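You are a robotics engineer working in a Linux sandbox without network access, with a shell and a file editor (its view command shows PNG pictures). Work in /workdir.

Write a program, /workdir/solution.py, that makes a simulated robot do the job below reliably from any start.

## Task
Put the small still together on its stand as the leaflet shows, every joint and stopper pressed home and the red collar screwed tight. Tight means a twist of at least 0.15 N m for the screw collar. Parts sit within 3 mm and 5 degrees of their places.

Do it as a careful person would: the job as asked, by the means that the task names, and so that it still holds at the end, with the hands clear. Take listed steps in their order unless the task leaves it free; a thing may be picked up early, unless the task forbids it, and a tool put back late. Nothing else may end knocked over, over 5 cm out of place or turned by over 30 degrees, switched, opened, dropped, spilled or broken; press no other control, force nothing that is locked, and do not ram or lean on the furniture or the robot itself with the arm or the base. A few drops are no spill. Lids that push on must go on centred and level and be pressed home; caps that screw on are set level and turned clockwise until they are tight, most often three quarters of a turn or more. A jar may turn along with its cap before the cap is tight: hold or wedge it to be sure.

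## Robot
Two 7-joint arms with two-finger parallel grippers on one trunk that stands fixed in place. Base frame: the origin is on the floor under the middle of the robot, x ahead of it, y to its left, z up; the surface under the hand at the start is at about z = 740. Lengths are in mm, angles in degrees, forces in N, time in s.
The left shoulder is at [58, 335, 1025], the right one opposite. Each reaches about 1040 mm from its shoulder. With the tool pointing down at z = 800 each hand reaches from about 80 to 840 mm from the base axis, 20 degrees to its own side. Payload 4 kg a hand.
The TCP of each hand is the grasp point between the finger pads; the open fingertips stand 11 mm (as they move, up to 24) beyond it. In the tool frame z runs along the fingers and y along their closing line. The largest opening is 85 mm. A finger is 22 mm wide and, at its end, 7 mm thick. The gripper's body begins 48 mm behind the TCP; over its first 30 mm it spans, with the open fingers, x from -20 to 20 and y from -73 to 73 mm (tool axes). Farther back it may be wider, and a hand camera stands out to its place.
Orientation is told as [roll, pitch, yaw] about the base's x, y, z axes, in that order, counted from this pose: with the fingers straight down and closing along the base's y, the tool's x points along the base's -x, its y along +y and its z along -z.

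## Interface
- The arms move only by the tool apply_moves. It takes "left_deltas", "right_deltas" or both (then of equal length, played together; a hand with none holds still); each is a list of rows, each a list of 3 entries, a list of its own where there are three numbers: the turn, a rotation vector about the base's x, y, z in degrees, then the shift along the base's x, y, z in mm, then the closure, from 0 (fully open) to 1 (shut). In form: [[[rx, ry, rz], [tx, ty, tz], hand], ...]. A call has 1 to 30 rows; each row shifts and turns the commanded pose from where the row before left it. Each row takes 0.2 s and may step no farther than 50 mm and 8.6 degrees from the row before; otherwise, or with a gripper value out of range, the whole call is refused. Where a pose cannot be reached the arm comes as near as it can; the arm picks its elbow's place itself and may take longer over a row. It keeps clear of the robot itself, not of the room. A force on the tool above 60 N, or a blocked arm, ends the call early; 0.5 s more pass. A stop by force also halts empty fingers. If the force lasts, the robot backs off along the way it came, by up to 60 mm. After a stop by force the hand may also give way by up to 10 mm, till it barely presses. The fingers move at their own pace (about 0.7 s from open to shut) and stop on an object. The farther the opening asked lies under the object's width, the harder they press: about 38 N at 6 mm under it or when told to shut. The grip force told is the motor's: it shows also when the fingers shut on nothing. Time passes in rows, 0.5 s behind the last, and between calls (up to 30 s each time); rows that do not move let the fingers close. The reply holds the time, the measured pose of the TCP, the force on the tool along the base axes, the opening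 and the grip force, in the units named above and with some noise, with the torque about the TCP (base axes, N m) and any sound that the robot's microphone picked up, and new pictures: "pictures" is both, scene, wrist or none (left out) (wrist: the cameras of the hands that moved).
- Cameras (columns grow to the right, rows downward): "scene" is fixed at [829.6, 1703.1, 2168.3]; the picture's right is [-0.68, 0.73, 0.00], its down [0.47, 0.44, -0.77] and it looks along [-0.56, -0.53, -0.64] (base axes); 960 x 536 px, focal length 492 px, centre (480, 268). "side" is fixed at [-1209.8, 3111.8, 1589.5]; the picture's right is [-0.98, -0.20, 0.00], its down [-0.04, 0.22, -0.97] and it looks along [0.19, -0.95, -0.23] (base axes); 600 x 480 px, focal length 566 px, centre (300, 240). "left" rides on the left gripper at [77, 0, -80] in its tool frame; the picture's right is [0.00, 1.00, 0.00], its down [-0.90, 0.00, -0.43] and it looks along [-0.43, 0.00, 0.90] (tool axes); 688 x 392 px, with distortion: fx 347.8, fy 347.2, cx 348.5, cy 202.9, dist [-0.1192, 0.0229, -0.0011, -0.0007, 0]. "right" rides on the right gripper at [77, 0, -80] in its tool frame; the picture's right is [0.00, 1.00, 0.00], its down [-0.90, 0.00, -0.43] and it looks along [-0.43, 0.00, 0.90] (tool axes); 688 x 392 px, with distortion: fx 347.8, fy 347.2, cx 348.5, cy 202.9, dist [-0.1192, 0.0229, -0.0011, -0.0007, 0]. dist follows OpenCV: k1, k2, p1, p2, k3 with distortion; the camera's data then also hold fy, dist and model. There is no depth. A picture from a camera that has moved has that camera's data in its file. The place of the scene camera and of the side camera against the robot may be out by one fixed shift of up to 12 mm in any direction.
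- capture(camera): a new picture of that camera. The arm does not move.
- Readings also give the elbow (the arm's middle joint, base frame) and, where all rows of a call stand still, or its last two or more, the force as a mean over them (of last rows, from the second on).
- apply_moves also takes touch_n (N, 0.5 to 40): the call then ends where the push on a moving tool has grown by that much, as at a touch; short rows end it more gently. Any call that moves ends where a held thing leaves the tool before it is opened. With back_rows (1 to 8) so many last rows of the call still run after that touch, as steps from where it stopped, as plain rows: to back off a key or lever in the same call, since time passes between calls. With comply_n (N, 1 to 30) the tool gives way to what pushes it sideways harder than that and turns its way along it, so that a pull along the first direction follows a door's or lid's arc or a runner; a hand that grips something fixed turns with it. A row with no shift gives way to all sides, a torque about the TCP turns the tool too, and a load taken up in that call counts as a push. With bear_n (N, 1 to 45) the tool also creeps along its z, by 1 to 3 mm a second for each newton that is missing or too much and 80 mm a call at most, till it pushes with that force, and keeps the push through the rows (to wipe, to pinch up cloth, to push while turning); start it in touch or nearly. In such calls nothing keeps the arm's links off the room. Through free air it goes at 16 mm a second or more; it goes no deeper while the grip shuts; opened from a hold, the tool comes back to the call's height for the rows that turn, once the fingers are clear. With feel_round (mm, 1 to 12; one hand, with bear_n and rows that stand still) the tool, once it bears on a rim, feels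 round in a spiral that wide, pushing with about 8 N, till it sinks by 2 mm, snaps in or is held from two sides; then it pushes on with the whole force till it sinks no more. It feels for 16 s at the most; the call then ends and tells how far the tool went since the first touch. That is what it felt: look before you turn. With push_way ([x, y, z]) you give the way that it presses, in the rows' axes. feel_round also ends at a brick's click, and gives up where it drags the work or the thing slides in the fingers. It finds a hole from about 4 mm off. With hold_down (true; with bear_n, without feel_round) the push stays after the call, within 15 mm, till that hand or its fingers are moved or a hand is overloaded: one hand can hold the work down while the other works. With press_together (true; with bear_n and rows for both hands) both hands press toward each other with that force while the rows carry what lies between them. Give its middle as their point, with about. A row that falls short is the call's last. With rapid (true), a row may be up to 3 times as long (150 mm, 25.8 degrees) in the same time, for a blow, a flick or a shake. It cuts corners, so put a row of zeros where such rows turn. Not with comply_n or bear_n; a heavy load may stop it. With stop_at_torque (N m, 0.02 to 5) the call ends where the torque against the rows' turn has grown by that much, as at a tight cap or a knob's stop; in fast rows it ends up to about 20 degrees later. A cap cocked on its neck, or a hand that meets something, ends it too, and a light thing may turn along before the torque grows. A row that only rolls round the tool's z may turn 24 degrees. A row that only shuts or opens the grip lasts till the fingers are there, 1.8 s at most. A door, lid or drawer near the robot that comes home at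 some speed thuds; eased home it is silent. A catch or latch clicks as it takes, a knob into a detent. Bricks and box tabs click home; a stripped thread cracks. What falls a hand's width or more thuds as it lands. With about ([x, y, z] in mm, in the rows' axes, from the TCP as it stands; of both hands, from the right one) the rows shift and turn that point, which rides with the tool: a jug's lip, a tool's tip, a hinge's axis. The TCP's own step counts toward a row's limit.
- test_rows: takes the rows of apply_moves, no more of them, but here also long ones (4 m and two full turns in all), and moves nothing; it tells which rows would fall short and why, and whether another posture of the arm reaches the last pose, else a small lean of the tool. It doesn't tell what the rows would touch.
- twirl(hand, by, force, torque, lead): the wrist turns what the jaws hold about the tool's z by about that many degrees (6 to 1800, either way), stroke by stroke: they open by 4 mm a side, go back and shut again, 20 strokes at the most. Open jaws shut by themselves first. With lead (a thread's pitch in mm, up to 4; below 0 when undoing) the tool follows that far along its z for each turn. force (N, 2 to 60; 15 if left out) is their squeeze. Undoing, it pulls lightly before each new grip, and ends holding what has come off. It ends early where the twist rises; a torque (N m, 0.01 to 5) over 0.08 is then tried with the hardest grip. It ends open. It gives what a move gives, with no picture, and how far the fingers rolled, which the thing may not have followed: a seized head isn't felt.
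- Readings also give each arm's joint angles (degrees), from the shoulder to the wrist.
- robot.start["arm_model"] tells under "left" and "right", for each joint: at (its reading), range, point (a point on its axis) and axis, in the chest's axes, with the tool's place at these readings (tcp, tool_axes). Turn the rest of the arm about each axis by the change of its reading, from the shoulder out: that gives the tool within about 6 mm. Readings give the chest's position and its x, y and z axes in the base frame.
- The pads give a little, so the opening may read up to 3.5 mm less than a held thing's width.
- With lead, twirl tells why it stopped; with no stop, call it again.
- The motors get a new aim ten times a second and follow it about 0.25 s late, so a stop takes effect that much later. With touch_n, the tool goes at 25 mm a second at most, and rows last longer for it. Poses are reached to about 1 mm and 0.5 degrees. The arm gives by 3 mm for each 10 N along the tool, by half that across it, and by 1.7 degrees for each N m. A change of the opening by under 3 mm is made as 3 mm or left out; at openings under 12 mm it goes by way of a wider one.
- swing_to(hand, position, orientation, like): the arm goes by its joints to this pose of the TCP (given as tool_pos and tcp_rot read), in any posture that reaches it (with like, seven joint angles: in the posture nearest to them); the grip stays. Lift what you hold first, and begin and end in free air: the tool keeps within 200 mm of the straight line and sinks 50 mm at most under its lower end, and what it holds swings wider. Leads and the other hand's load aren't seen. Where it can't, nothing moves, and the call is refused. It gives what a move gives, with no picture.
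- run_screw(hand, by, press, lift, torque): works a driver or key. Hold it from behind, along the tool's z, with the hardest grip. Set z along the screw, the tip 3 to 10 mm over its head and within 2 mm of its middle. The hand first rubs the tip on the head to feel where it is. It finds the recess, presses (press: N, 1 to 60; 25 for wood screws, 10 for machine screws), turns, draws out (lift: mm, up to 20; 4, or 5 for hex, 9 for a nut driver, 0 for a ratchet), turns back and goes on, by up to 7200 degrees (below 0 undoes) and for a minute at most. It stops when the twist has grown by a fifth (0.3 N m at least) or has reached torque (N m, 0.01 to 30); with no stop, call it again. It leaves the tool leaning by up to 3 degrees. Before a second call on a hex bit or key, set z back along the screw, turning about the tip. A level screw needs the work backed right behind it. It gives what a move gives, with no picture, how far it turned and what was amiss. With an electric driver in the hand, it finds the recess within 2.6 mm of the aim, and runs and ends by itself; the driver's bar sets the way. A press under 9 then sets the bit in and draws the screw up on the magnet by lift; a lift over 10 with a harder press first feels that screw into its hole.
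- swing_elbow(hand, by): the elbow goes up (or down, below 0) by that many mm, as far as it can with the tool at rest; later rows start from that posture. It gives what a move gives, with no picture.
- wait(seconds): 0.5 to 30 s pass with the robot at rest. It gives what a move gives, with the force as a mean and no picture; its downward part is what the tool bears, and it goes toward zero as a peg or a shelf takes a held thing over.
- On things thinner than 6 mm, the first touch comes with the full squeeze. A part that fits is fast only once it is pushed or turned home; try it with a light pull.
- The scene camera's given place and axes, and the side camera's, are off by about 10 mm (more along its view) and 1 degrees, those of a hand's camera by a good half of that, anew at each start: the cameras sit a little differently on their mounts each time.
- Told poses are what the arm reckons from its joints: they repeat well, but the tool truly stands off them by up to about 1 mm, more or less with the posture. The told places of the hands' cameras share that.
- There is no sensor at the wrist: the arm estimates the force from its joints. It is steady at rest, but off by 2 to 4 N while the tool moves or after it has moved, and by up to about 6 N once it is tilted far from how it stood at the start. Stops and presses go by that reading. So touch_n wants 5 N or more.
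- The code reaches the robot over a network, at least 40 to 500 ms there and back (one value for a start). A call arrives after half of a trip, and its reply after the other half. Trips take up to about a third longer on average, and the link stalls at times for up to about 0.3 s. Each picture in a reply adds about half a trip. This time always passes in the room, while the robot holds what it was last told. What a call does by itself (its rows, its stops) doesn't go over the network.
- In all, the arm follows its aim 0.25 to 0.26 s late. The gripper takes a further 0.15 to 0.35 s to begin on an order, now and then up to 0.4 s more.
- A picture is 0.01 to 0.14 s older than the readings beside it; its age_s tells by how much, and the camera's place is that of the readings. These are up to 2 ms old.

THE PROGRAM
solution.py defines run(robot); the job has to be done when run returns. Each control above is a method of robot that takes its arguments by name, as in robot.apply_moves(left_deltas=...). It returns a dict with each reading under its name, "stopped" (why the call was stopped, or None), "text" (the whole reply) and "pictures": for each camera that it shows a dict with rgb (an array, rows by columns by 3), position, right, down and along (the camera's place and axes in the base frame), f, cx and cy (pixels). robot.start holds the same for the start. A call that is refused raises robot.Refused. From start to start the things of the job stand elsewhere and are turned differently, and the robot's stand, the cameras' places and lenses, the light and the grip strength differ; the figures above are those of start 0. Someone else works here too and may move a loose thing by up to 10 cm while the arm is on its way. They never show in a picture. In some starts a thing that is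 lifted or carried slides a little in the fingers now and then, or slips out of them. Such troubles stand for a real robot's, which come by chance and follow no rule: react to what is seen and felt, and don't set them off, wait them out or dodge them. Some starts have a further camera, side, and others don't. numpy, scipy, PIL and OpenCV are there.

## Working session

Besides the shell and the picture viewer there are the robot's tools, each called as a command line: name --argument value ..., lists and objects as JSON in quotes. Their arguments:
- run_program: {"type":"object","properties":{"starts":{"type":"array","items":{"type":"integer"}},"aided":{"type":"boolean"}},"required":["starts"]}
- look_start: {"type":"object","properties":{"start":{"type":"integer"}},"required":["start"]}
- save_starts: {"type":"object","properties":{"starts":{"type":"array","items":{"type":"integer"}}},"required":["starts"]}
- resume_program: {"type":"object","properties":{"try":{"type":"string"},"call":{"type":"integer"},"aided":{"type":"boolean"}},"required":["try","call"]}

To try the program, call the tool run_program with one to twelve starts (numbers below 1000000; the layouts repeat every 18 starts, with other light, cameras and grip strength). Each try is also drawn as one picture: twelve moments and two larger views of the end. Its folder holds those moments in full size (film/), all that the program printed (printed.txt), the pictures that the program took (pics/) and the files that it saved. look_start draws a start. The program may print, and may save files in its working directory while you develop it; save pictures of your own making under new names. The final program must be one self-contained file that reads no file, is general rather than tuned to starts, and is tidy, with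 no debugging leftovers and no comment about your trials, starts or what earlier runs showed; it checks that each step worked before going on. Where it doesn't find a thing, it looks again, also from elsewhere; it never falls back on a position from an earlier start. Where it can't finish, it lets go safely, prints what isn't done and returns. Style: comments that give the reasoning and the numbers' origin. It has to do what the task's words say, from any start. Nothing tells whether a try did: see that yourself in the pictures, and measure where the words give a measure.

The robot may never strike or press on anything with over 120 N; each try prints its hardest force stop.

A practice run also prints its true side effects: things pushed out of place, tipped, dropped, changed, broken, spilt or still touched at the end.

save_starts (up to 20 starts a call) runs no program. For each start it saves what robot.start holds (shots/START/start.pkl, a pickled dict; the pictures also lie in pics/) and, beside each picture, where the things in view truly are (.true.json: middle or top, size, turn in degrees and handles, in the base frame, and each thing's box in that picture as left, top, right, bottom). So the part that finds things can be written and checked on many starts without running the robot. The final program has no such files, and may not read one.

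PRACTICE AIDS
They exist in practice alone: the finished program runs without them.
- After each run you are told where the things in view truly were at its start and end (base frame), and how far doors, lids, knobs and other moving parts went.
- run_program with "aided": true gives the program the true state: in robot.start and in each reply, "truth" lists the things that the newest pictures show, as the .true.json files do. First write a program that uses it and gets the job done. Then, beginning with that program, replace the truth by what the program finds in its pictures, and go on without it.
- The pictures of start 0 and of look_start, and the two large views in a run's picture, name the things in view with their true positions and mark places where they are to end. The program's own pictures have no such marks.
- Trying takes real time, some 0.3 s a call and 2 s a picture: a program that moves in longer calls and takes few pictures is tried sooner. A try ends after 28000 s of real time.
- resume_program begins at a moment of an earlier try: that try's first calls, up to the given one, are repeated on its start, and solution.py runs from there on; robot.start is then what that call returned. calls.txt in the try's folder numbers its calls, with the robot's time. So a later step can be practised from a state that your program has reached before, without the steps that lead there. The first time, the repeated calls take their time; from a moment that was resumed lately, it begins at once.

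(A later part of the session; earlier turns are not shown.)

```bash
cd /workdir && ls -la . src tools && wc -l src/*
```

```text
.:
total 160
drwxr-xr-x 10 agent agent   4096 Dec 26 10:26 .
drwxr-xr-x 22 root  root    4096 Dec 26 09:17 ..
drwx------  3 agent agent   4096 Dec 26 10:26 .config
drwxr-xr-x  2 agent agent   4096 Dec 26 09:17 pics
drwxr-xr-x 44 agent agent   4096 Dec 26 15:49 runs
drwxr-xr-x 20 agent agent   4096 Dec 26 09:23 shots
-rw-r--r--  1 agent agent 122703 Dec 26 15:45 solution.py
drwxr-xr-x  2 agent agent   4096 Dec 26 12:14 src
drwxr-xr-x  3 agent agent   4096 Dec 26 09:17 start0
drwxr-xr-x  4 agent agent   4096 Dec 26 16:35 tmp
drwxr-xr-x  2 agent agent   4096 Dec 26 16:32 tools

src:
total 140
drwxr-xr-x  2 agent agent  4096 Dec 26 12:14 .
drwxr-xr-x 10 agent agent  4096 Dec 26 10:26 ..
-rw-r--r--  1 agent agent  2313 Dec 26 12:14 a_head.py
-rw-r--r--  1 agent agent  4723 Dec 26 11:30 b_kin.py
-rw-r--r--  1 agent agent  9999 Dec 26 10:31 c_shapes.py
-rw-r--r--  1 agent agent  9131 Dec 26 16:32 d_things.py
-rw-r--r--  1 agent agent 20005 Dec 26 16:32 e_vision.py
-rw-r--r--  1 agent agent 15751 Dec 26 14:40 f_motion.py
-rw-r--r--  1 agent agent 10905 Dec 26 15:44 g_plan.py
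-rw-r--r--  1 agent agent 13546 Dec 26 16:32 h_bench.py
-rw-r--r--  1 agent agent 31588 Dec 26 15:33 i_job.py

tools:
total 84
drwxr-xr-x  2 agent agent 4096 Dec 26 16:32 .
drwxr-xr-x 10 agent agent 4096 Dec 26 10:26 ..
-rw-r--r--  1 agent agent 3130 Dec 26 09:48 ba.py
-rw-r--r--  1 agent agent 1313 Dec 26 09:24 base.py
-rw-r--r--  1 agent agent  319 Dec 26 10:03 build.py
-rw-r--r--  1 agent agent  575 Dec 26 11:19 calls.py
-rw-r--r--  1 agent agent  680 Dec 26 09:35 cam.py
-rw-r--r--  1 agent agent 3096 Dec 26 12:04 common.py
-rw-r--r--  1 agent agent  985 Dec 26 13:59 crop.py
-rw-r--r--  1 agent agent 1634 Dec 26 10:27 dims.py
-rw-r--r--  1 agent agent  323 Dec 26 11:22 ed.py
-rw-r--r--  1 agent agent 3801 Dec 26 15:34 fake.py
-rw-r--r--  1 agent agent 5430 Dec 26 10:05 fitfix.py
-rw-r--r--  1 agent agent 1414 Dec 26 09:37 kin0.py
-rw-r--r--  1 agent agent  554 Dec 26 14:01 mk.py
-rw-r--r--  1 agent agent  632 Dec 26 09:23 montage.py
-rw-r--r--  1 agent agent 1331 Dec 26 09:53 rect.py
-rw-r--r--  1 agent agent  577 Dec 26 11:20 show.py
-rw-r--r--  1 agent agent 1384 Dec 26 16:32 survey.py
-rw-r--r--  1 agent agent 1557 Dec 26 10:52 top.py
    86 src/a_head.py
    91 src/b_kin.py
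   181 src/c_shapes.py
   163 src/d_things.py
   359 src/e_vision.py
   283 src/f_motion.py
   203 src/g_plan.py
   242 src/h_bench.py
   556 src/i_job.py
  2164 total
```

```bash
cd /workdir && cat src/a_head.py src/c_shapes.py src/d_things.py
```

```text
"""Builds the small still of the leaflet on its stand.

Lengths are in mm, forces in N, angles in degrees. A pose is a 4 x 4 matrix in the base frame.
"""
import contextlib
import itertools
from dataclasses import dataclass, replace

import cv2
import numpy as np
from scipy.linalg import block_diag
from scipy.spatial.transform import Rotation

X, Y, Z = np.eye(3)
NONE = np.zeros(3)
SIDES = ("left", "right")


# ---------------------------------------------------------------- poses

def unit(v):
    v = np.asarray(v, float)
    return v / np.maximum(np.linalg.norm(v, axis=-1, keepdims=True), 1e-12)


def turn(rotvec):
    """Rotation matrices of rotation vectors."""
    v = np.asarray(rotvec, float)
    return Rotation.from_rotvec(v.reshape(-1, 3), degrees=True).as_matrix().reshape(v.shape + (3,))


def turn_of(R):
    """Rotation vectors of rotation matrices."""
    R = np.asarray(R, float)
    return Rotation.from_matrix(R.reshape(-1, 3, 3)).as_rotvec(degrees=True).reshape(R.shape[:-1])


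def pose(R=np.eye(3), p=(0.0, 0.0, 0.0)):
    R, p = np.asarray(R, float), np.asarray(p, float)
    T = np.zeros(np.broadcast_shapes(R.shape[:-2], p.shape[:-1]) + (4, 4))
    T[..., :3, :3], T[..., :3, 3], T[..., 3, 3] = R, p, 1.0
    return T


def spin(angle, axis=Z):
    return pose(turn(np.multiply.outer(angle, axis)))


def shifted(T, by):
    return pose(p=by) @ T


def inverse(T):
    R = np.swapaxes(T[..., :3, :3], -1, -2)
    return pose(R, -np.einsum("...ij,...j->...i", R, T[..., :3, 3]))


def carry(T, points):
    """Points (n x 3) moved by one pose or by each of many."""
    return np.asarray(points, float) @ np.swapaxes(T[..., :3, :3], -1, -2) + T[..., None, :3, 3]


def frame(z, x):
    """The rotation whose z is along z and whose x is as near to x as can be."""
    z = unit(z)
    y = unit(np.cross(z, x))
    return np.stack(np.broadcast_arrays(np.cross(y, z), y, z), -1)


def angle_between(a, b):
    return np.degrees(np.arccos(np.clip(np.sum(unit(a) * unit(b), -1), -1, 1)))


def wrap(angle):
    return (np.asarray(angle) + 180.0) % 360.0 - 180.0


def heading(v):
    return np.degrees(np.arctan2(v[..., 1], v[..., 0]))


def level(angle):
    """The level unit vector with that heading."""
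    a = np.radians(angle)
    return np.stack([np.cos(a), np.sin(a), 0 * a], -1)



# ---------------------------------------------------------------- solids and shapes

class Solids:
    """Boxes and cylinders (round about their z), each with a pose and three half sizes."""

    def __init__(self, T=np.zeros((0, 4, 4)), half=np.zeros((0, 3)), round_=np.zeros(0, bool)):
        self.T, self.half, self.round = T, half, round_

    @staticmethod
    def box(low, high):
        low, high = np.array(low, float), np.array(high, float)
        return Solids(pose(p=(low + high) / 2)[None], np.abs(high - low)[None] / 2, np.array([False]))

    @staticmethod
    def cylinder(a, b, r):
        a, b = np.array(a, float), np.array(b, float)
        T = pose(frame(b - a, [0.8, 0.6, 0.01]), (a + b) / 2)
        return Solids(T[None], np.array([[r, r, np.linalg.norm(b - a) / 2]]), np.array([True]))

    @staticmethod
    def union(many):
        many = [Solids(), *many]
        return Solids(*(np.concatenate([getattr(s, key) for s in many]) for key in ("T", "half", "round")))

    def at(self, T):
        return Solids(T @ self.T, self.half, self.round)

    def each(self, keep):
        return Solids(self.T[keep], self.half[keep], self.round[keep])

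    def distance(self, points, far=1e4):
        """Signed distance from each point to the nearest solid, counted up to far."""
        flat = np.reshape(points, (-1, 3))
        best = np.full(len(flat), float(far))
        if len(flat):
            spread = np.einsum("mij,mj->mi", np.abs(self.T[:, :3, :3]), self.half) + far
            near = (self.T[:, :3, 3] + spread > flat.min(0)) & (self.T[:, :3, 3] - spread < flat.max(0))
            for m in np.flatnonzero(near.all(1)):
                x, y, z = np.abs(self.T[m, :3, :3].T @ (flat - self.T[m, :3, 3]).T)
                hx, hy, hz = self.half[m]
                over = [np.sqrt(x * x + y * y) - hx, z - hz] if self.round[m] else [x - hx, y - hy, z - hz]
                outside = np.sqrt(sum(np.maximum(o, 0) ** 2 for o in over))
                best = np.minimum(best, outside + np.minimum(np.maximum.reduce(over), 0))
        return best.reshape(np.shape(points)[:-1])

    def cross(self, a, b, grow=0.0):
        """Whether the straight line from each a to its b runs through a solid."""
        hit = np.zeros(np.broadcast_shapes(np.shape(a), np.shape(b))[:-1], bool)
        for T, half, round_ in zip(self.T, self.half + grow, self.round):
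            p, d = (a - T[:3, 3]) @ T[:3, :3], (b - a) @ T[:3, :3] + 1e-9
            first, last = -p / d - half / np.abs(d), -p / d + half / np.abs(d)
            first, last = np.maximum(first.max(-1), 0), np.minimum(last.min(-1), 1)
            inside = first < last
            if round_:
                nearest = np.clip(-np.sum((p * d)[..., :2], -1) / np.sum((d * d)[..., :2], -1), first, last)
                inside &= np.linalg.norm((p + nearest[..., None] * d)[..., :2], axis=-1) < half[0]
            hit |= inside
        return hit


# A colour is the red, green and blue of the thing against those of the grey table, in logarithms and
# without their mean; white and black have no hue.
HUES = {"blue": (-0.68, -0.06, 0.73), "yellow": (0.52, 0.28, -0.81), "brown": (0.67, 0.06, -0.73),
        "red": (0.81, -0.35, -0.46), "green": (-0.69, 0.72, -0.03), "purple": (0.23, -0.79, 0.56),
        "copper": (0.71, 0.0, -0.71)}
COLOURS = [*HUES, "white", "black"]
# The mix of the three channels in which the edge of such a colour falls off most clearly.
MIXES = {**HUES, "copper": (0.3, -0.2, -0.9), "brown": (0.9, 0.1, -0.7), "white": (0.58, 0.58, 0.58), "black": (-0.58, -0.58, -0.58)}


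# An edge shows where it is part of the outline, or wherever its face is seen, or in both cases.
OUTLINE, FACE, BOTH = range(3)


@dataclass
class Rod:
    """A round piece of a part from a to b, in the part's frame; without a colour it is clear glass.
    rim is the colour in which its top face stands out, bore the radius of the hole in that face."""
    a: np.ndarray
    b: np.ndarray
    ra: float
    rb: float
    colour: str = None
    rim: str = None
    bore: float = 0.0


def rod(z0, z1, r, colour=None, x=0.0, foot=None, **top):
    """An upright rod; foot is its lower radius where it tapers."""
    return Rod(np.array([x, 0.0, z0]), np.array([x, 0.0, z1]), foot or r, r, colour, **top)


def tube(a, b, r, colour=None):
    return Rod(np.array(a, float), np.array(b, float), r, r, colour)


class Shape:
    """What is known of a rigid thing: its solids, the edges that a camera can see on it, and probes
    (points that show a known colour, or lack it, from every side). Edges come in groups, one to a piece."""

    def __init__(self, rods=(), boxes=(), probes=()):
        self.rods, self.corners, self.flanks, self.probes, self.groups = rods, [], [], list(probes), 0
        each = [Solids.cylinder(r.a, r.b, max(r.ra, r.rb)) for r in rods]
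        self.solids = Solids.union([*each, *boxes])
        self.opaque = Solids.union([*(Solids.cylinder(r.a, r.b, min(r.ra, r.rb)) for r in rods if r.colour), *boxes])
        self.hull, beside = np.zeros((0, 3)), []
        for r, solid in zip(rods, each):
            axis, length = solid.T[0, :3, 2], 2 * solid.half[0, 2]
            around = level(np.arange(0, 360, 15)) @ solid.T[0, :3, :3].T
            self.hull = np.concatenate([self.hull, r.a + r.ra * around, r.b + r.rb * around])
            if r.colour:
                self.circle(r.a, -axis, r.ra, r.colour, OUTLINE)
                self.circle(r.b, axis, r.rb, r.colour, BOTH if r.colour == "white" and r.bore else OUTLINE)
                count = max(2, min(10, round(length / 3)))
                for t, side in itertools.product((np.arange(count) + 0.75) / (count + 0.5), (1, -1)):
                    self.flanks.append([*(r.a + t * (r.b - r.a)), *axis, r.ra + t * (r.rb - r.ra),
                                        (r.rb - r.ra) / length, side, COLOURS.index(r.colour), self.groups])
                self.probes += [(r.a + t * (r.b - r.a) + (min(r.ra, r.rb) - 2) * v, r.colour)
                                for t in (0.96 if r.bore else 0.8, 0.3) for v in around[::6]]
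                beside += [(p, r.colour) for p in (*(r.b + (r.rb + 8) * around[::6]), r.a - 9 * axis, r.b + 9 * axis)]
            elif r.rim:
                self.circle(r.b, axis, r.rb, r.rim, FACE)
                self.probes += [(r.b + (r.rb + r.bore) / 2 * v, r.rim) for v in around[::3]]
                beside += [(p, r.rim) for p in r.b + (r.rb + 8) * around[::6]]
            if r.bore:
                self.circle(r.b, axis, -r.bore, r.rim or r.colour, FACE)
            self.groups += bool(r.colour or r.rim)
        self.probes += [(p, "not " + colour) for p, colour in beside if self.opaque.distance(p) > 5]
        self.marks = np.array([end for r in rods for end in (r.a, r.b)] or [(0, 100, 0), (0, -100, 0)])
        self.middle = (self.hull.min(0) + self.hull.max(0)) / 2 if len(rods) else np.zeros(3)

    def corner(self, point, face, side, colour, kind):
        """A point on the edge between two faces with these normals."""
        self.corners.append([*point, *face, *side, kind, COLOURS.index(colour), self.groups])

    def circle(self, centre, face, radius, colour, kind):
        """A radius below zero makes it the edge of a hole."""
        count = 4 * max(2, min(8, round(abs(radius) / 2.2)))
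        for v in level((np.arange(count) + 0.5) * 360 / count) @ frame(face, [0.8, 0.6, 0.01]).T:
            self.corner(centre + abs(radius) * v, face, np.sign(radius) * v, colour, kind)

    def line(self, a, b, face, side, colour, count):
        for point in np.linspace(a, b, count):
            self.corner(point, face, side, colour, FACE)
        self.groups += 1

    def slab(self, half_x, half_y, z, edge, colour):
        """The four edges of a level top face."""
        for sx, sy in ((1, 0), (-1, 0), (0, 1), (0, -1)):
            middle, run = np.array([sx * half_x, sy * half_y, z]), np.array([sy * (half_x - 6), sx * (half_y - 6), 0])
            self.line(middle - run, middle + run, Z, (sx, sy, 0), edge, round(np.linalg.norm(run) / 6))
        self.probes += [((sx * (half_x - 5), sy * (half_y - 5), z), colour)
                        for sx, sy in itertools.product((-1, 1), (-1, -0.5, 0, 0.5, 1))]

    def outline(self, eye):
        """For each eye (n x 3, in the shape's frame): the edge points, the way out of the shape across
        the line of sight at each, whether it shows, its colour and its group."""
        eye = eye[:, None]
        c = np.array(self.corners).reshape(-1, 12)
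        point, face, side, kind = c[:, :3], c[:, 3:6], c[:, 6:9], c[:, 9]
        sight = unit(eye - point)
        on_face, on_side = np.sum(sight * face, -1), np.sum(sight * side, -1)
        shows = (kind != OUTLINE) & (on_face > 0.35) | (kind != FACE) & (on_face * on_side < 0)
        way = unit(np.abs(on_face)[..., None] * side - (np.sign(on_face) * on_side)[..., None] * face)

        f = np.array(self.flanks).reshape(-1, 11)
        centre, axis, radius, slope, hand = f[:, :3], f[:, 3:6], f[:, 6:7], f[:, 7:8], f[:, 8:9]
        height = np.sum((eye - centre) * axis, -1, keepdims=True)
        toward = eye - centre - height * axis
        cos = (radius + slope * height) / (np.linalg.norm(toward, axis=-1, keepdims=True) + 1e-9)
        out = cos * unit(toward) + hand * np.sqrt(np.maximum(1 - cos ** 2, 0)) * np.cross(axis, unit(toward))

        points = np.concatenate([np.broadcast_to(point, way.shape), centre + radius * out], 1)
        ways = np.concatenate([way, unit(out - slope * axis)], 1)
        shows = np.concatenate([shows, np.abs(cos[..., 0]) < 0.9], 1)
        # An outline with more of the same thing right behind it has no contrast.
        behind = np.concatenate([np.where(kind == OUTLINE, 40.0, 0.0), np.full(len(f), 40.0)])[:, None]
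        shows &= ~self.opaque.cross(points + 0.3 * ways - behind * unit(eye - points), eye, grow=-0.3)
        return points, ways, shows, *np.concatenate([c[:, 10:], f[:, 9:]]).astype(int).T


# ---------------------------------------------------------------- the things of the job
# Sizes are measured on the parts. A part's frame has its origin at the middle of its lower end and
# its z upward as it sits in the still; x points to its side branch, where it has one.

def cone(z=0.0, x=0.0):
    return rod(z, z + 21, 9.3, "white", x, foot=8.0)


def socket(top, x=0.0, length=22.0, r=12.3):
    return rod(top - length, top, r, "white", x, bore=r - 2.4)


TABLE = 740.0  # told by the task
SPAN = 120.0  # between the two pegs, and so between the bridge's legs
PARTS = {
    "heating block": Shape([rod(0, 40, 28.3, rim="white", bore=22)]),
    "cork mat": Shape([rod(0, 8, 28.8, "brown", bore=8.5)]),
    "flask": Shape([rod(0, 52, 20), rod(52, 61, 16), socket(82)]),
    "cooling block": Shape([rod(0, 38, 25.8, "blue", rim="white", bore=17.5)]),
    "column": Shape([cone(), rod(21, 28, 16.5), rod(28, 130, 11.5), socket(151)]),
    "receiver": Shape([rod(0, 44, 16), socket(68)]),
    "gauze": Shape([rod(0, 88, 6.8, "copper")]),
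    "adaptor": Shape([cone(), rod(21, 40, 12), socket(61), tube((10, 0, 28), (44, 0, 28), 5),
                      rod(22, 39, 10, x=45), socket(56, x=45, length=17, r=10.2)]),
    "sleeve": Shape([rod(0, 65, 21.9, "yellow", rim="white", bore=14.7)]),
    "condenser": Shape([cone(), rod(21, 88, 16), socket(109), *(tube((16, 0, z), (29.7, 0, z), 3.6, "green") for z in (32.4, 75))],
                       probes=[((0, 0, z), "blue") for z in range(35, 80, 6)]),
    "drying tube": Shape([rod(0, 16, 7.2, "white", foot=6.3), rod(16, 55, 11), rod(20, 50, 9.2, "brown"), rod(55, 69, 9)]),
    "bridge": Shape([cone(), rod(21, 40, 12), socket(60, length=20), tube((10, 0, 29), (110, 0, 49), 6),
                     cone(7, SPAN), rod(28, 67, 12, x=SPAN), rod(67, 80, 9, x=SPAN)]),
    "plug": Shape([rod(0.5, 10, 4.8, "green"), rod(10, 21.8, 8.8, "green")]),
    "bush": Shape([rod(0, 14, 6.3, "white", bore=3.3)]),
    "stopper": Shape([rod(0, 17, 6.9, "purple", foot=5.9), rod(17, 30.8, 11.5, "purple")]),
    "collar": Shape([rod(0, 21, 13, "red", rim="white", bore=4.2)]),
    "thermometer": Shape([rod(0, 46, 3), rod(46, 56, 7, "black"), rod(56, 103, 2.7, "white")]),
}
HOT_TIP = np.array([SPAN, 0, 7])  # the end of the bridge's cone for the column
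SQUAT = ("heating block", "cork mat", "cooling block")  # too wide to lie on their sides
BRANCHED = ("adaptor", "condenser", "bridge")  # all others are round about their z
# Tilt and roll of the rests that are not plain: on both ends, on a branch, on a thicker end.
RESTS = {"adaptor": [(29, 0), (90, 87), (90, -87)], "bridge": [(3, 0), (90, 90), (90, -90)], "column": [(92, 0)],
         "condenser": [(90, roll) for roll in (66, -66, 85, -85)], "stopper": [(72, 0)]}
IN_RACK = {"gauze": 4.0, "thermometer": 4.0, "bush": 26.0, "collar": 26.0}  # their lower ends above the table

# The stand and the racks have their origin on the table under their middle and their length along y.
STAND_TOP, RACK_TOP = 20.5, 26.0
STAND = Shape(boxes=[Solids.box((-50, -125, 0), (50, 125, STAND_TOP)), Solids.box((-12, -146, 0), (12, 146, 9)),
                     *(Solids.cylinder((0, y, 0), (0, y, 37), 8) for y in (SPAN / 2, -SPAN / 2))])
STAND.circle(np.array([0, SPAN / 2, STAND_TOP]), Z, -36, "white", FACE)
STAND.slab(49.75, 124.5, STAND_TOP, "white", "white")
STAND.probes += [((x * s, y * t, STAND_TOP), "not white") for x, y in ((68, 90), (36, 142)) for s in (1, -1) for t in (1, -1)]


def rack(half_x, half_y):
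    shape = Shape(boxes=[Solids.box((-half_x, -half_y, 0), (half_x, half_y, RACK_TOP))])
    shape.slab(half_x + 0.1, half_y + 0.1, RACK_TOP, "white", "brown")
    shape.probes += [((0, s * (half_y + 15), RACK_TOP), "not brown") for s in (1, -1)]
    shape.probes += [((s * (half_x + 15), y, RACK_TOP), "not brown") for s in (1, -1) for y in (-80, 80)]
    return shape


LONG_RACK, WIDE_RACK = rack(28, 140), rack(58, 125)

# The leaflet's origin is the middle of its lower edge; it leans away from the robot.
LEAN = turn([0, 28.8, 0])
LEAFLET = Shape(boxes=[Solids.box((0, -210, 0), (8, 210, 298)).at(pose(LEAN)), Solids.box((0, -210, -5), (195, 210, 2)),
                       Solids.box((60, -180, 0), (195, 180, 110))])
LEAFLET.line((0, -200, 0), (0, 200, 0), -LEAN[:, 0], -LEAN[:, 2], "white", 24)
for _y in (-210, 210):
    LEAFLET.line(LEAN @ (0, _y, 10), LEAN @ (0, _y, 150), -LEAN[:, 0], np.sign(_y) * Y, "white", 10)
LEAFLET.probes += [(LEAN @ (0, y, z), "white") for y in (-204, -100, 0, 100, 204) for z in (6, 60)]
LEAFLET.probes += [((-6, y, 0), "not white") for y in (-190, -100, 0, 100, 190)]
LEAFLET.probes += [((10, y, 20), "not white") for y in (-220, 220)]
FIXTURES = {"stand": STAND, "leaflet": LEAFLET, "wide rack": WIDE_RACK, "long rack": LONG_RACK}
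SHAPES = {**FIXTURES, **PARTS}

# The pieces by which a part may be held, as numbers of its rods; and for a grasp of a short part from
# end to end, the heights of its ends and the radius of the smaller one.
HANDLES = {"heating block": [0], "cork mat": [0], "flask": [0, 2], "cooling block": [0], "column": [0, 2, 3],
           "receiver": [0, 1], "gauze": [0], "adaptor": [0, 2, 5], "sleeve": [0], "condenser": [0, 1, 2],
           "drying tube": [1, 3], "bridge": [2, 3, 5], "plug": [1], "bush": [0], "stopper": [1], "collar": [0],
           "thermometer": [1, 2]}
ENDS = {"plug": (0.5, 21.8, 4.8), "stopper": (0, 30.8, 5.9), "bush": (0, 14, 6.3), "drying tube": (0, 69, 6.3),
        "adaptor": (0, 61, 8), "collar": (0, 21, 9), "cork mat": (0, 8, 28), "heating block": (0, 40, 28),
        "cooling block": (0, 38, 25)}


# How far under a part's width the fingers are sent: the foam and the rubber give 1 mm for 4 and for
# 9 N and have to stay round; all other parts get the full squeeze.
SQUEEZE = {**dict.fromkeys(PARTS, 15.0), "sleeve": 4.5, "bush": 3.5}
PLAY = ("stand", "heating block", "cork mat", "cooling block", "gauze", "sleeve")  # not centred by a joint


@dataclass
class Step:
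    """The part goes straight down onto or into its base, till its origin is at seat in the base's frame."""
    name: str
    base: str
    seat: tuple
    depth: float  # how far the two overlap then
    press: float = 0.0  # the push that sends a joint or stopper home
    yaw: float = None  # the heading of a branched part's x
    short: float = 0.0  # how far above its seat the fingers have to let go of it


# The leaflet's order. A ground joint snaps home at about 16 N.
STEPS = [
    Step("heating block", "stand", (0, SPAN / 2, STAND_TOP + 1.5), 15),
    Step("cork mat", "stand", (0, -SPAN / 2, STAND_TOP + 1.5), 15),
    Step("flask", "heating block", (0, 0, 14), 26),
    Step("cooling block", "stand", (0, -SPAN / 2, STAND_TOP + 9.5), 7),
    Step("column", "flask", (0, 0, 61), 21, press=25),
    Step("receiver", "cooling block", (0, 0, 14), 24),
    Step("gauze", "column", (0, 0, 28.5), 122.5, short=46),
    Step("adaptor", "receiver", (0, 0, 47), 21, press=25, yaw=-90),
    Step("sleeve", "column", (0, 0, 28), 123),
    Step("condenser", "adaptor", (0, 0, 40), 21, press=25, yaw=0),
    Step("drying tube", "adaptor", (45, 0, 40), 16, press=25),
    Step("bridge", "condenser", (0, 0, 88.5), 21, press=25, yaw=90),
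    Step("plug", "drying tube", (0, 0, 59), 10, press=25),
    Step("bush", "bridge", (SPAN, 0, 75), 5),
    Step("stopper", "bridge", (0, 0, 43), 17, press=25),
    Step("collar", "bridge", (SPAN, 0, 70.3), 19, short=7.5),
    Step("thermometer", "collar", (0, 0, -27), 48),
]


# ---------------------------------------------------------------- the hand

OPEN = 85.0
CAMERA = pose(frame([-0.4305, 0, 0.9026], Y), [77, 0, -80])  # the told place of a hand's camera


def fingertip(gap):
    """How far the fingertips stand beyond the TCP: a 57.5 mm link carries them from 11 to 24 mm."""
    return np.sqrt(57.5 ** 2 - (gap / 2 - 5.5) ** 2) - 33.0


def hand_solids(gap):
    tip, solids = fingertip(gap), []
    for s in (1, -1):
        y = s * gap / 2
        solids += [Solids.box((-11, y, tip - 38), (11, y + s * 7.5, tip)),
                   Solids.box((-8, y, tip - 50), (8, y + s * 14, tip - 5)),
                   Solids.box((-20, y, tip - 62), (20, y + s * 18, tip - 37)),
                   Solids.box((-14, y, tip - 85), (14, y + s * 32, tip - 42)),
                   Solids.box((-20, s * 8, -80), (20, y + s * 14, tip - 58))]
    return Solids.union([*solids, Solids.cylinder((0, 0, -330), (0, 0, -70), 46)])


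def finger_shape(gap):
    """The dark outline of the pads and the light strips on their sides, as the hand's camera sees them."""
    tip, shape = fingertip(gap), Shape()
    for s in (1, -1):
        y = s * gap / 2
        shape.line((-7, y, tip), (7, y, tip), -s * Y, Z, "black", 5)
        shape.line((-11, y, tip - 28), (-11, y, tip - 5), -s * Y, -X, "black", 7)
        shape.line((11, y + s * 1.5, tip - 34), (11, y + s * 1.5, tip - 5), X, -s * Y, "white", 7)
        shape.line((11, y + s * 6.6, tip - 34), (11, y + s * 6.6, tip - 12), X, s * Y, "white", 6)
        shape.line((11, y + s * 3, tip - 37.5), (11, y + s * 6, tip - 37.5), X, -Z, "white", 3)
    return shape
```

```bash
cd /workdir && cat src/e_vision.py
```

```text
# ---------------------------------------------------------------- seeing

class View:
    """One picture of a hand's camera. eye is the object that knows how that camera truly sits."""

    def __init__(self, picture, eye, gap):
        self.rgb, self.eye, self.gap = np.ascontiguousarray(picture["rgb"]), eye, gap
        self.lens = [picture["f"], picture["fy"], picture["cx"], picture["cy"], *picture["dist"]]
        self.told = pose(frame(picture["along"], picture["right"]), picture["position"]) @ inverse(CAMERA)
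        self.grey, self.other_arm = eye.grey, Solids()

    @property
    def tool(self):
        return shifted(self.told, self.eye.shift)

    @property
    def camera(self):
        return self.tool @ self.eye.mount

    def project(self, points):
        """Pixels of points, whether they lie in the picture, and the size of a pixel there."""
        fx, fy, cx, cy, k1, k2, p1, p2, _ = self.lens
        C = self.camera
        x, y, depth = np.moveaxis((points - C[:3, 3]) @ C[:3, :3], -1, 0)
        x, y = x / np.maximum(depth, 1), y / np.maximum(depth, 1)
        r2 = x * x + y * y
        bulge = 1 + k1 * r2 + k2 * r2 * r2
        u = cx + fx * (x * bulge + 2 * p1 * x * y + p2 * (r2 + 2 * x * x))
        v = cy + fy * (y * bulge + 2 * p2 * x * y + p1 * (r2 + 2 * y * y))
        rows, columns = self.rgb.shape[:2]
        inside = (depth > 30) & (r2 < 2.2) & (u > 3) & (v > 3) & (u < columns - 4) & (v < rows - 4)
        return np.stack([u, v], -1), inside, depth / fx

    def sample(self, pixels):
        flat = np.clip(pixels, -9, 2000).reshape(-1, pixels.shape[-2], 2).astype(np.float32)
        parts = [cv2.remap(self.rgb, flat[i:i + 30000], None, cv2.INTER_LINEAR, borderMode=cv2.BORDER_REPLICATE)
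                 for i in range(0, len(flat), 30000)]
        return np.concatenate(parts).reshape(pixels.shape[:-1] + (3,)).astype(np.float32)

    def cover(self, solids):
        """The mask of the pixels that these solids cover."""
        fx, fy, cx, cy, *dist = self.lens
        rows, columns = self.rgb.shape[:2]
        pixels = np.dstack(np.meshgrid(np.arange(1.5, columns, 4), np.arange(1.5, rows, 4)))
        rays = cv2.undistortPoints(pixels.reshape(-1, 1, 2), np.array([[fx, 0, cx], [0, fy, cy], [0, 0, 1]]), np.array(dist))
        ends = carry(self.camera, 2000 * np.pad(rays[:, 0], ((0, 0), (0, 1)), constant_values=1))
        hit = solids.cross(self.camera[:3, 3], ends, grow=1.5).reshape(pixels.shape[:2])
        return cv2.resize(hit.astype(np.float32), (columns, rows)) > 0.2

    def classify(self, bench, covered):
        """Gives each pixel one bit for each colour that it may have, judged against the grey of the bench
        where these solids don't cover it."""
        self.blind = self.cover(hand_solids(self.gap).at(self.tool))
        on_bench = self.cover(bench) & ~self.blind
        light = np.log(cv2.GaussianBlur(self.rgb, (0, 0), 0.8).astype(np.float32) + 10)
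        seen = light[::4, ::4][(on_bench & ~self.cover(covered))[::4, ::4]]
        if len(seen) > 500:
            # The table is the most common colour there and is darker than the things that cover it.
            self.eye.grey = np.median(seen[seen.sum(1) <= np.percentile(seen.sum(1), 70)], 0)
        self.grey = self.eye.grey
        light -= self.grey.astype(np.float32)
        bright = light.mean(-1)
        hue = light - bright[..., None]
        strength = np.linalg.norm(hue, axis=-1)
        # Sheen and shadows change the table's brightness slowly, so that is followed from place to place.
        small, plain, around = bright[::4, ::4], ((strength < 0.15) & on_bench)[::4, ::4], 0.0
        for _ in range(6):
            weight = (plain & (np.abs(small - around) < 0.15)).astype(np.float32)
            around = cv2.GaussianBlur(weight * small, (0, 0), 5) / (cv2.GaussianBlur(weight, (0, 0), 5) + 0.02)
        bright -= cv2.resize(around, bright.shape[::-1])
        # Where one channel is over-exposed, a colour comes out paler and less true.
        pale = (self.rgb.max(-1) > 240) & (self.rgb.min(-1) < 225)
        least = np.maximum(np.where(pale, 0.92, 0.97) * strength, np.where(pale, 0.16, 0.23))
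        tests = [hue @ unit(v).astype(np.float32) > np.maximum(least, 0.65 * (name == "copper")) for name, v in HUES.items()]
        tests += [(bright > 0.17) & (strength < 0.25), (bright < -0.25) & (strength < 0.3)]
        self.classes = sum(test.astype(np.uint16) << bit for bit, test in enumerate(tests))
        self.unknown = np.where(on_bench, 0, 0xFFFF).astype(np.uint16)


class Eye:
    """How a hand's camera truly sits on the tool, and how far that arm stands off its told places."""

    def __init__(self):
        self.mount, self.shift, self.grey = CAMERA.copy(), np.zeros(3), np.log([110.0, 115.0, 125.0])


MIX = np.array(list(MIXES.values()), np.float32)


def find_edges(shape, T, view, reach, screens=None):
    """Looks for the edges of a shape at each of the poses T within reach pixels of where they should be.
    Gives for each edge point its place, its way out, how far out the edge was found, that finding's
    weight, and whether the point can be seen at all."""
    eye = view.camera[:3, 3]
    points, ways, shows, colours, groups = shape.outline(carry(inverse(T), [eye])[:, 0])
    points, ways = points @ np.swapaxes(T[:, :3, :3], 1, 2) + T[:, None, :3, 3], ways @ np.swapaxes(T[:, :3, :3], 1, 2)
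    pixels, inside, size = view.project(points)
    shows &= inside
    if screens is not None:
        shows[shows] = ~screens.cross(points[shows], eye, grow=1.0)
    offset, weight = np.zeros((2,) + shows.shape)
    if shows.any():
        step = view.project(points[shows] + size[shows, None] * ways[shows])[0] - pixels[shows]
        line = view.sample(pixels[shows][:, None] + np.arange(-reach - 2, reach + 3)[:, None] * step[:, None])
        # Dividing by the line's own mean takes out the exposure and the colour cast.
        colours = np.broadcast_to(colours, shows.shape)[shows]
        glare = np.log(line[:, -2:].mean(1) + 10).mean(1) > view.grey.mean() + 0.5
        # Against white, cork stands out by being dark rather than by its hue.
        colours = np.where(glare & (colours == COLOURS.index("brown")), COLOURS.index("copper"), colours)
        line = np.einsum("nsc,nc->ns", line, MIX[colours] / (line.mean(1) + 15))
        fall = line[:, :-2] - line[:, 2:]
        # Before the white stand or leaflet, frosted glass may as well be the darker side of its edge.
        either = glare & (colours == COLOURS.index("white")) & bool(shape.rods)
        fall[either] = np.abs(fall[either])
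        peak = (fall[:, 1:-1] >= fall[:, :-2]) & (fall[:, 1:-1] >= fall[:, 2:])
        nearness = np.exp(-0.5 * (np.arange(-reach, reach + 1) / (0.5 + 0.6 * reach)) ** 2)
        best = np.argmax(peak * np.minimum(fall[:, 1:-1], 0.6 + 0.1 * fall[:, 1:-1]) * nearness, 1)
        rows = np.arange(len(best))
        a, b, c = (fall[rows, best + k] for k in range(3))
        offset[shows] = (best - reach + np.clip((c - a) / np.maximum(2 * (2 * b - a - c), 1e-3), -0.5, 0.5)) * size[shows]
        weight[shows] = peak[rows, best] * np.clip((b - 0.08) / 0.2, 0, 1)
    return Edges(points, ways, offset, weight, shows, size, groups)


@dataclass
class Edges:
    points: np.ndarray
    ways: np.ndarray
    offset: np.ndarray
    weight: np.ndarray
    shows: np.ndarray
    size: np.ndarray
    groups: np.ndarray

    def agreement(self, within):
        """The weights, lowered where an edge lies more than so many pixels off."""
        return self.weight / (1 + (self.offset / (within * self.size)) ** 2) ** 2

    def slopes(self, about):
        """How each offset changes with a turn (in radians) about that point and with a shift."""
        return np.concatenate([np.cross(self.points - about[..., None, :], self.ways), self.ways], -1)


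def nudged(T, step, about):
    R = turn(np.degrees(step[..., :3]))
    return pose(R, step[..., 3:] + about - np.einsum("...ij,...j->...i", R, about)) @ T


def twist(T, T0, point):
    """The turn (in radians) from T0 to T and the shift of a point that rides with them."""
    R = T[..., :3, :3] @ np.swapaxes(T0[..., :3, :3], -1, -2)
    return np.concatenate([np.radians(turn_of(R)), (carry(T, [point]) - carry(T0, [point]))[..., 0, :]], -1)


def doubt(tilt, yaw, across, up):
    """The information matrix of a pose that is unsure by so many degrees and mm."""
    return np.diag(1 / np.array([*np.radians([tilt, tilt, yaw]), across, across, up]) ** 2)


def fit(shape, T, views, sure, screens=None, reaches=(6, 4, 3, 2, 2)):
    """Moves each of the poses T till the shape's edges lie on those of the pictures; sure is the
    information on the poses given. Returns the poses, and for each and each group of edges the count
    of points that agree and of those that could be seen."""
    T0, T = T, T.copy()
    hands = [Solids.union([hand_solids(v.gap).at(v.tool), v.other_arm, screens or Solids()]) for v in views]
    for i, reach in enumerate((*reaches, 1)):
        middle = carry(T, [shape.middle])[:, 0]
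        A = np.broadcast_to(sure, (len(T), 6, 6)).copy()
        b = -np.einsum("nij,nj->ni", A, twist(T, T0, shape.middle))
        agree, seen = np.zeros((2, len(T), shape.groups))
        for view, hand in zip(views, hands):
            near = view.project(carry(T, shape.solids.T[:, :3, 3]))[1].any(1)
            if near.any():
                e = find_edges(shape, T[near], view, reach, hand)
                J, w = e.slopes(middle[near]), e.agreement(0.5 + 0.5 * reach) / e.size ** 2
                A[near] += np.swapaxes(J * w[..., None], 1, 2) @ J
                b[near] += np.einsum("npi,np->ni", J, w * e.offset)
                member = np.eye(shape.groups)[e.groups]
                agree[near] += e.agreement(2.0) @ member
                seen[near] += e.shows @ member
        if i == len(reaches):
            return T, agree, seen
        # The small damping keeps ways that no edge tells about, such as a round part's roll, from drifting.
        T = nudged(T, np.linalg.solve(A + doubt(10, 10, 5, 5), b[..., None])[..., 0], middle)


def best_fit(shape, T, views, sure, screens, tries=np.eye(4)[None]):
    """The best of the fits that start from T, moved by each of the tries, and its share of edges found."""
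    found, agree, seen = fit(shape, T @ tries, views, sure, screens, (7, 5, 4, 3, 2, 2))
    score = agree.sum(1) / (seen.sum(1) + 6)
    # Of two fits that are about as good, the one nearer to T is taken.
    best = np.argmax(score - np.abs(carry(found, shape.marks) - carry(T, shape.marks)).max((1, 2)) / 200)
    return found[best], score[best]


class Volume:
    """How well the pictures agree, cell by cell above the table, that a colour is there."""
    CELL = 4.0

    def __init__(self, views, low, high):
        self.views, self.low, self.layers = views, np.array(low, float), {}
        self.grid = np.stack(np.meshgrid(*(np.arange(a, b, self.CELL) for a, b in zip(low, high)), indexing="ij"), -1)

    def layer(self, colour, height):
        """The score of each cell in the layer with that number, from 0 to 1."""
        if colour.startswith("not "):
            return 1 - self.layer(colour[4:], height)
        if height not in self.layers:
            points = np.dstack([self.grid, np.full(self.grid.shape[:2], height * self.CELL)])
            self.layers[height] = bits = []
            for view in self.views:
                pixels, inside, _ = view.project(points)
                u, v = np.round(pixels[inside]).astype(int).T
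                bits.append((inside, view.classes[v, u] & ~view.unknown[v, u], ~view.unknown[v, u]))
        if (colour, height) not in self.layers:
            yes, known = np.zeros((2,) + self.grid.shape[:2], np.float32)
            for inside, classes, told in self.layers[height]:
                yes[inside] += classes >> COLOURS.index(colour) & 1
                known[inside] += told >> COLOURS.index(colour) & 1
            self.layers[colour, height] = cv2.GaussianBlur((yes + 0.1) / (known + 0.3), (3, 3), 0.6)
        return self.layers[colour, height]

    def guesses(self, shape, rest, yaws, count):
        """The most likely places of a shape that rests in this way, each with the share of probes met."""
        local, turned = np.array([p for p, _ in shape.probes], float), spin(yaws) @ rest
        heights = np.round(carry(rest, local)[:, 2] / self.CELL).astype(int)
        layers = [self.layer(colour, h) for (_, colour), h in zip(shape.probes, heights)]
        wanted = np.array([colour in COLOURS for _, colour in shape.probes])
        scores, poses = [], []
        # Three probes take turns to lead, since the place of one may be hidden.
        for lead in np.flatnonzero(wanted)[np.unique(np.linspace(0, wanted.sum() - 8, 3).astype(int) // 4 * 4)]:
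            cells, first = np.argwhere(layers[lead] > 0.45), carry(turned, local[[lead]]) * (1, 1, 0)
            met = np.zeros((2, len(cells), len(yaws)), np.float32)
            for k, offset in enumerate(np.round((carry(turned, local) - first)[..., :2] / self.CELL).swapaxes(0, 1)):
                i, j = np.moveaxis(np.clip(cells[:, None] + offset.astype(int), 0, np.array(layers[k].shape) - 1), -1, 0)
                met[int(wanted[k])] += layers[k][i, j] / np.sum(wanted == wanted[k])
            cell, yaw = np.unravel_index(np.argsort(-met[0] * met[1], axis=None)[:1500], met[0].shape)
            scores.append(met.prod(0)[cell, yaw])
            poses.append(shifted(turned[yaw], np.pad(self.low + cells[cell] * self.CELL, ((0, 0), (0, 1))) - first[yaw, 0]))
        T = np.concatenate(poses)
        marks, score, found = carry(T, shape.marks), np.concatenate(scores), []
        while len(found) < count and score.max(initial=0) > 0.2:
            k = np.argmax(score)
            found.append((score[k], T[k]))
            score = score * (np.linalg.norm(marks - marks[k], axis=-1).max(-1) > 9)
        return found


def calibrate(views, things, reaches=(8, 6, 4, 3, 2, 2, 2)):
    """Fits both cameras' mounts, both arms' shifts and the poses of these things (pairs of shape and
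    pose) to all views at once. The hand's own fingers tell where its camera sits, the things seen from
    several places how it is turned. Returns the poses."""
    eyes = list({id(v.eye): v.eye for v in views}.values())
    poses = [T for _, T in things]
    count = 9 * len(eyes) + 6 * len(things)
    for reach in reaches:
        A, b = np.zeros((count, count)), np.zeros(count)
        for view in views:
            k, R, place = 9 * eyes.index(view.eye), view.tool[:3, :3], view.camera[:3, 3]
            hand = hand_solids(view.gap).at(view.tool)
            for i, (shape, T) in enumerate([(finger_shape(view.gap), view.tool), *zip((s for s, _ in things), poses)]):
                e = find_edges(shape, T[None], view, reach, hand if i else None)
                J = np.zeros((e.offset.shape[1], count))
                J[:, k:k + 6] = -(e.slopes(place[None])[0].reshape(-1, 2, 3) @ R).reshape(-1, 6)
                if i:
                    J[:, k + 6:k + 9] = -e.ways[0]
                    J[:, 9 * len(eyes) + 6 * i - 6:][:, :6] = e.slopes(T[None, :3, 3])[0]
                w = (e.agreement(0.5 + 0.5 * reach) / e.size ** 2)[0]
                A, b = A + (J.T * w) @ J, b + (J.T * w) @ e.offset[0]
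        for n, eye in enumerate(eyes):
            # The task gives about 6 mm and 0.6 degrees for a mount and 1 mm for an arm.
            k = 9 * n
            A[k:k + 9, k:k + 9] += block_diag(doubt(0.6, 0.6, 6, 6), np.eye(3) * 2)
            b[k:k + 9] -= np.concatenate([doubt(0.6, 0.6, 6, 6) @ twist(eye.mount, CAMERA, (0, 0, 0)), 2 * eye.shift])
        for n, T in enumerate(poses):
            k = 9 * len(eyes) + 6 * n
            # The first thing stands on the table, whose height fixes how far the cameras sit behind the fingers.
            sure = doubt(0.02, 5, 10, 10 if n else 0.05)
            A[k:k + 6, k:k + 6] += sure
            b[k:k + 6] -= sure @ np.append(np.cross(Z, T[:3, 2]), (T[2, 3] - TABLE) * Z)
        step = np.linalg.solve(A, b)
        for n, eye in enumerate(eyes):
            eye.mount = nudged(eye.mount, step[9 * n:9 * n + 6], eye.mount[:3, 3])
            eye.shift = eye.shift + step[9 * n + 6:9 * n + 9]
        poses = [nudged(T, s, T[:3, 3]) for T, s in zip(poses, step[9 * len(eyes):].reshape(-1, 6))]
    return poses


def rough_mount(view):
    """A first guess at the camera's place from the open fingers: the shift that puts most of their
    edges on edges of the picture, out of all within 12 mm."""
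    shape = finger_shape(view.gap)
    shifts = np.array(list(itertools.product(np.arange(-12, 12.1, 2.0), repeat=3)))
    e = find_edges(shape, view.tool @ pose(p=-shifts), view, 4)
    view.eye.mount = shifted(view.eye.mount, shifts[np.argmax(e.agreement(6).sum(1))])


def resting(name, tilt, roll, floor):
    """The pose in which a part, rolled about its z and then tilted, touches a level floor."""
    R = turn([0, tilt, 0]) @ turn([0, 0, roll])
    return pose(R, (0, 0, floor - (PARTS[name].hull @ R.T)[:, 2].min()))


def usual_rests(name, table):
    """The ways in which a part stands or lies by itself, on the table or in its rack."""
    rests = [resting(name, *way, table) for way in [(0, 0), *RESTS.get(name, [] if name in SQUAT else [(90, 0)])]]
    return rests + ([pose(p=(0, 0, table + IN_RACK[name]))] if name in IN_RACK else [])


def odd_rests(name, table):
    """All other ways, in steps that the edge fit can bridge: leaning, or up on something."""
    rolls = np.arange(0, 360, 30.0) if name in BRANCHED else [0.0]
    return [resting(name, tilt, roll, table + up)
            for tilt in np.arange(0, 181, 15.0) for roll in (rolls if 0 < tilt < 180 else [0.0]) for up in (0, 8, 16, 24)]


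def colour_match(shape, T, views):
    """For each pose, the share of its probes that show their colour in the views."""
    points = carry(T, [p for p, colour in shape.probes if colour in COLOURS])
    bits = np.array([COLOURS.index(colour) for _, colour in shape.probes if colour in COLOURS])
    yes, known = np.zeros((2, len(T)))
    for view in views:
        pixels, inside, _ = view.project(points)
        u, v = np.moveaxis(np.round(pixels * inside[..., None]).astype(int), -1, 0)
        inside &= ~view.blind[v, u]
        yes += (inside * (view.classes[v, u] >> bits & 1)).sum(1)
        known += inside.sum(1)
    return yes / (known + 1)


def search(shape, volume, rests, sure, screens, yaws=np.arange(0, 360, 5.0), most=24):
    """Poses of a shape in the volume's views, the best first, each with a score from 0 to 1."""
    guesses = sorted((g for rest in rests for g in volume.guesses(shape, rest, yaws, 6)), key=lambda g: -g[0])
    if not guesses:
        return []
    T0 = np.array([T for _, T in guesses[:most]])
    T, agree, seen = fit(shape, T0, volume.views, sure, screens)
    # A fit that had to leave its rest by far has taken another thing for this one.
    strain = np.einsum("ni,ij,nj->n", *(lambda t: (t, sure, t))(twist(T, T0, shape.middle)))
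    score = np.exp(np.log((agree + 1) / (seen + 6)).mean(1)) * np.sqrt(colour_match(shape, T, volume.views)) / (1 + strain / 60)
    return [(score[i], T[i]) for i in np.argsort(-score)]


def core(name, T):
    """Points along the middle lines of a part's pieces."""
    return carry(T, [r.a + t * (r.b - r.a) for r in PARTS[name].rods for t in (0.2, 0.5, 0.8)])


def share_out(candidates, taken):
    """Picks for each part its best pose that doesn't run through what is taken. The frosted joints of
    all glass parts look alike, so parts that explain more of them come first."""
    chosen = {}
    for score, name, T in sorted(candidates, key=lambda c: -c[0] * (1 + 0.3 * PARTS[c[1]].groups)):
        if name not in chosen and taken.distance(core(name, T)).min() > -2:
            chosen[name] = score, T
            taken = Solids.union([taken, PARTS[name].solids.at(T)])
    return chosen
```

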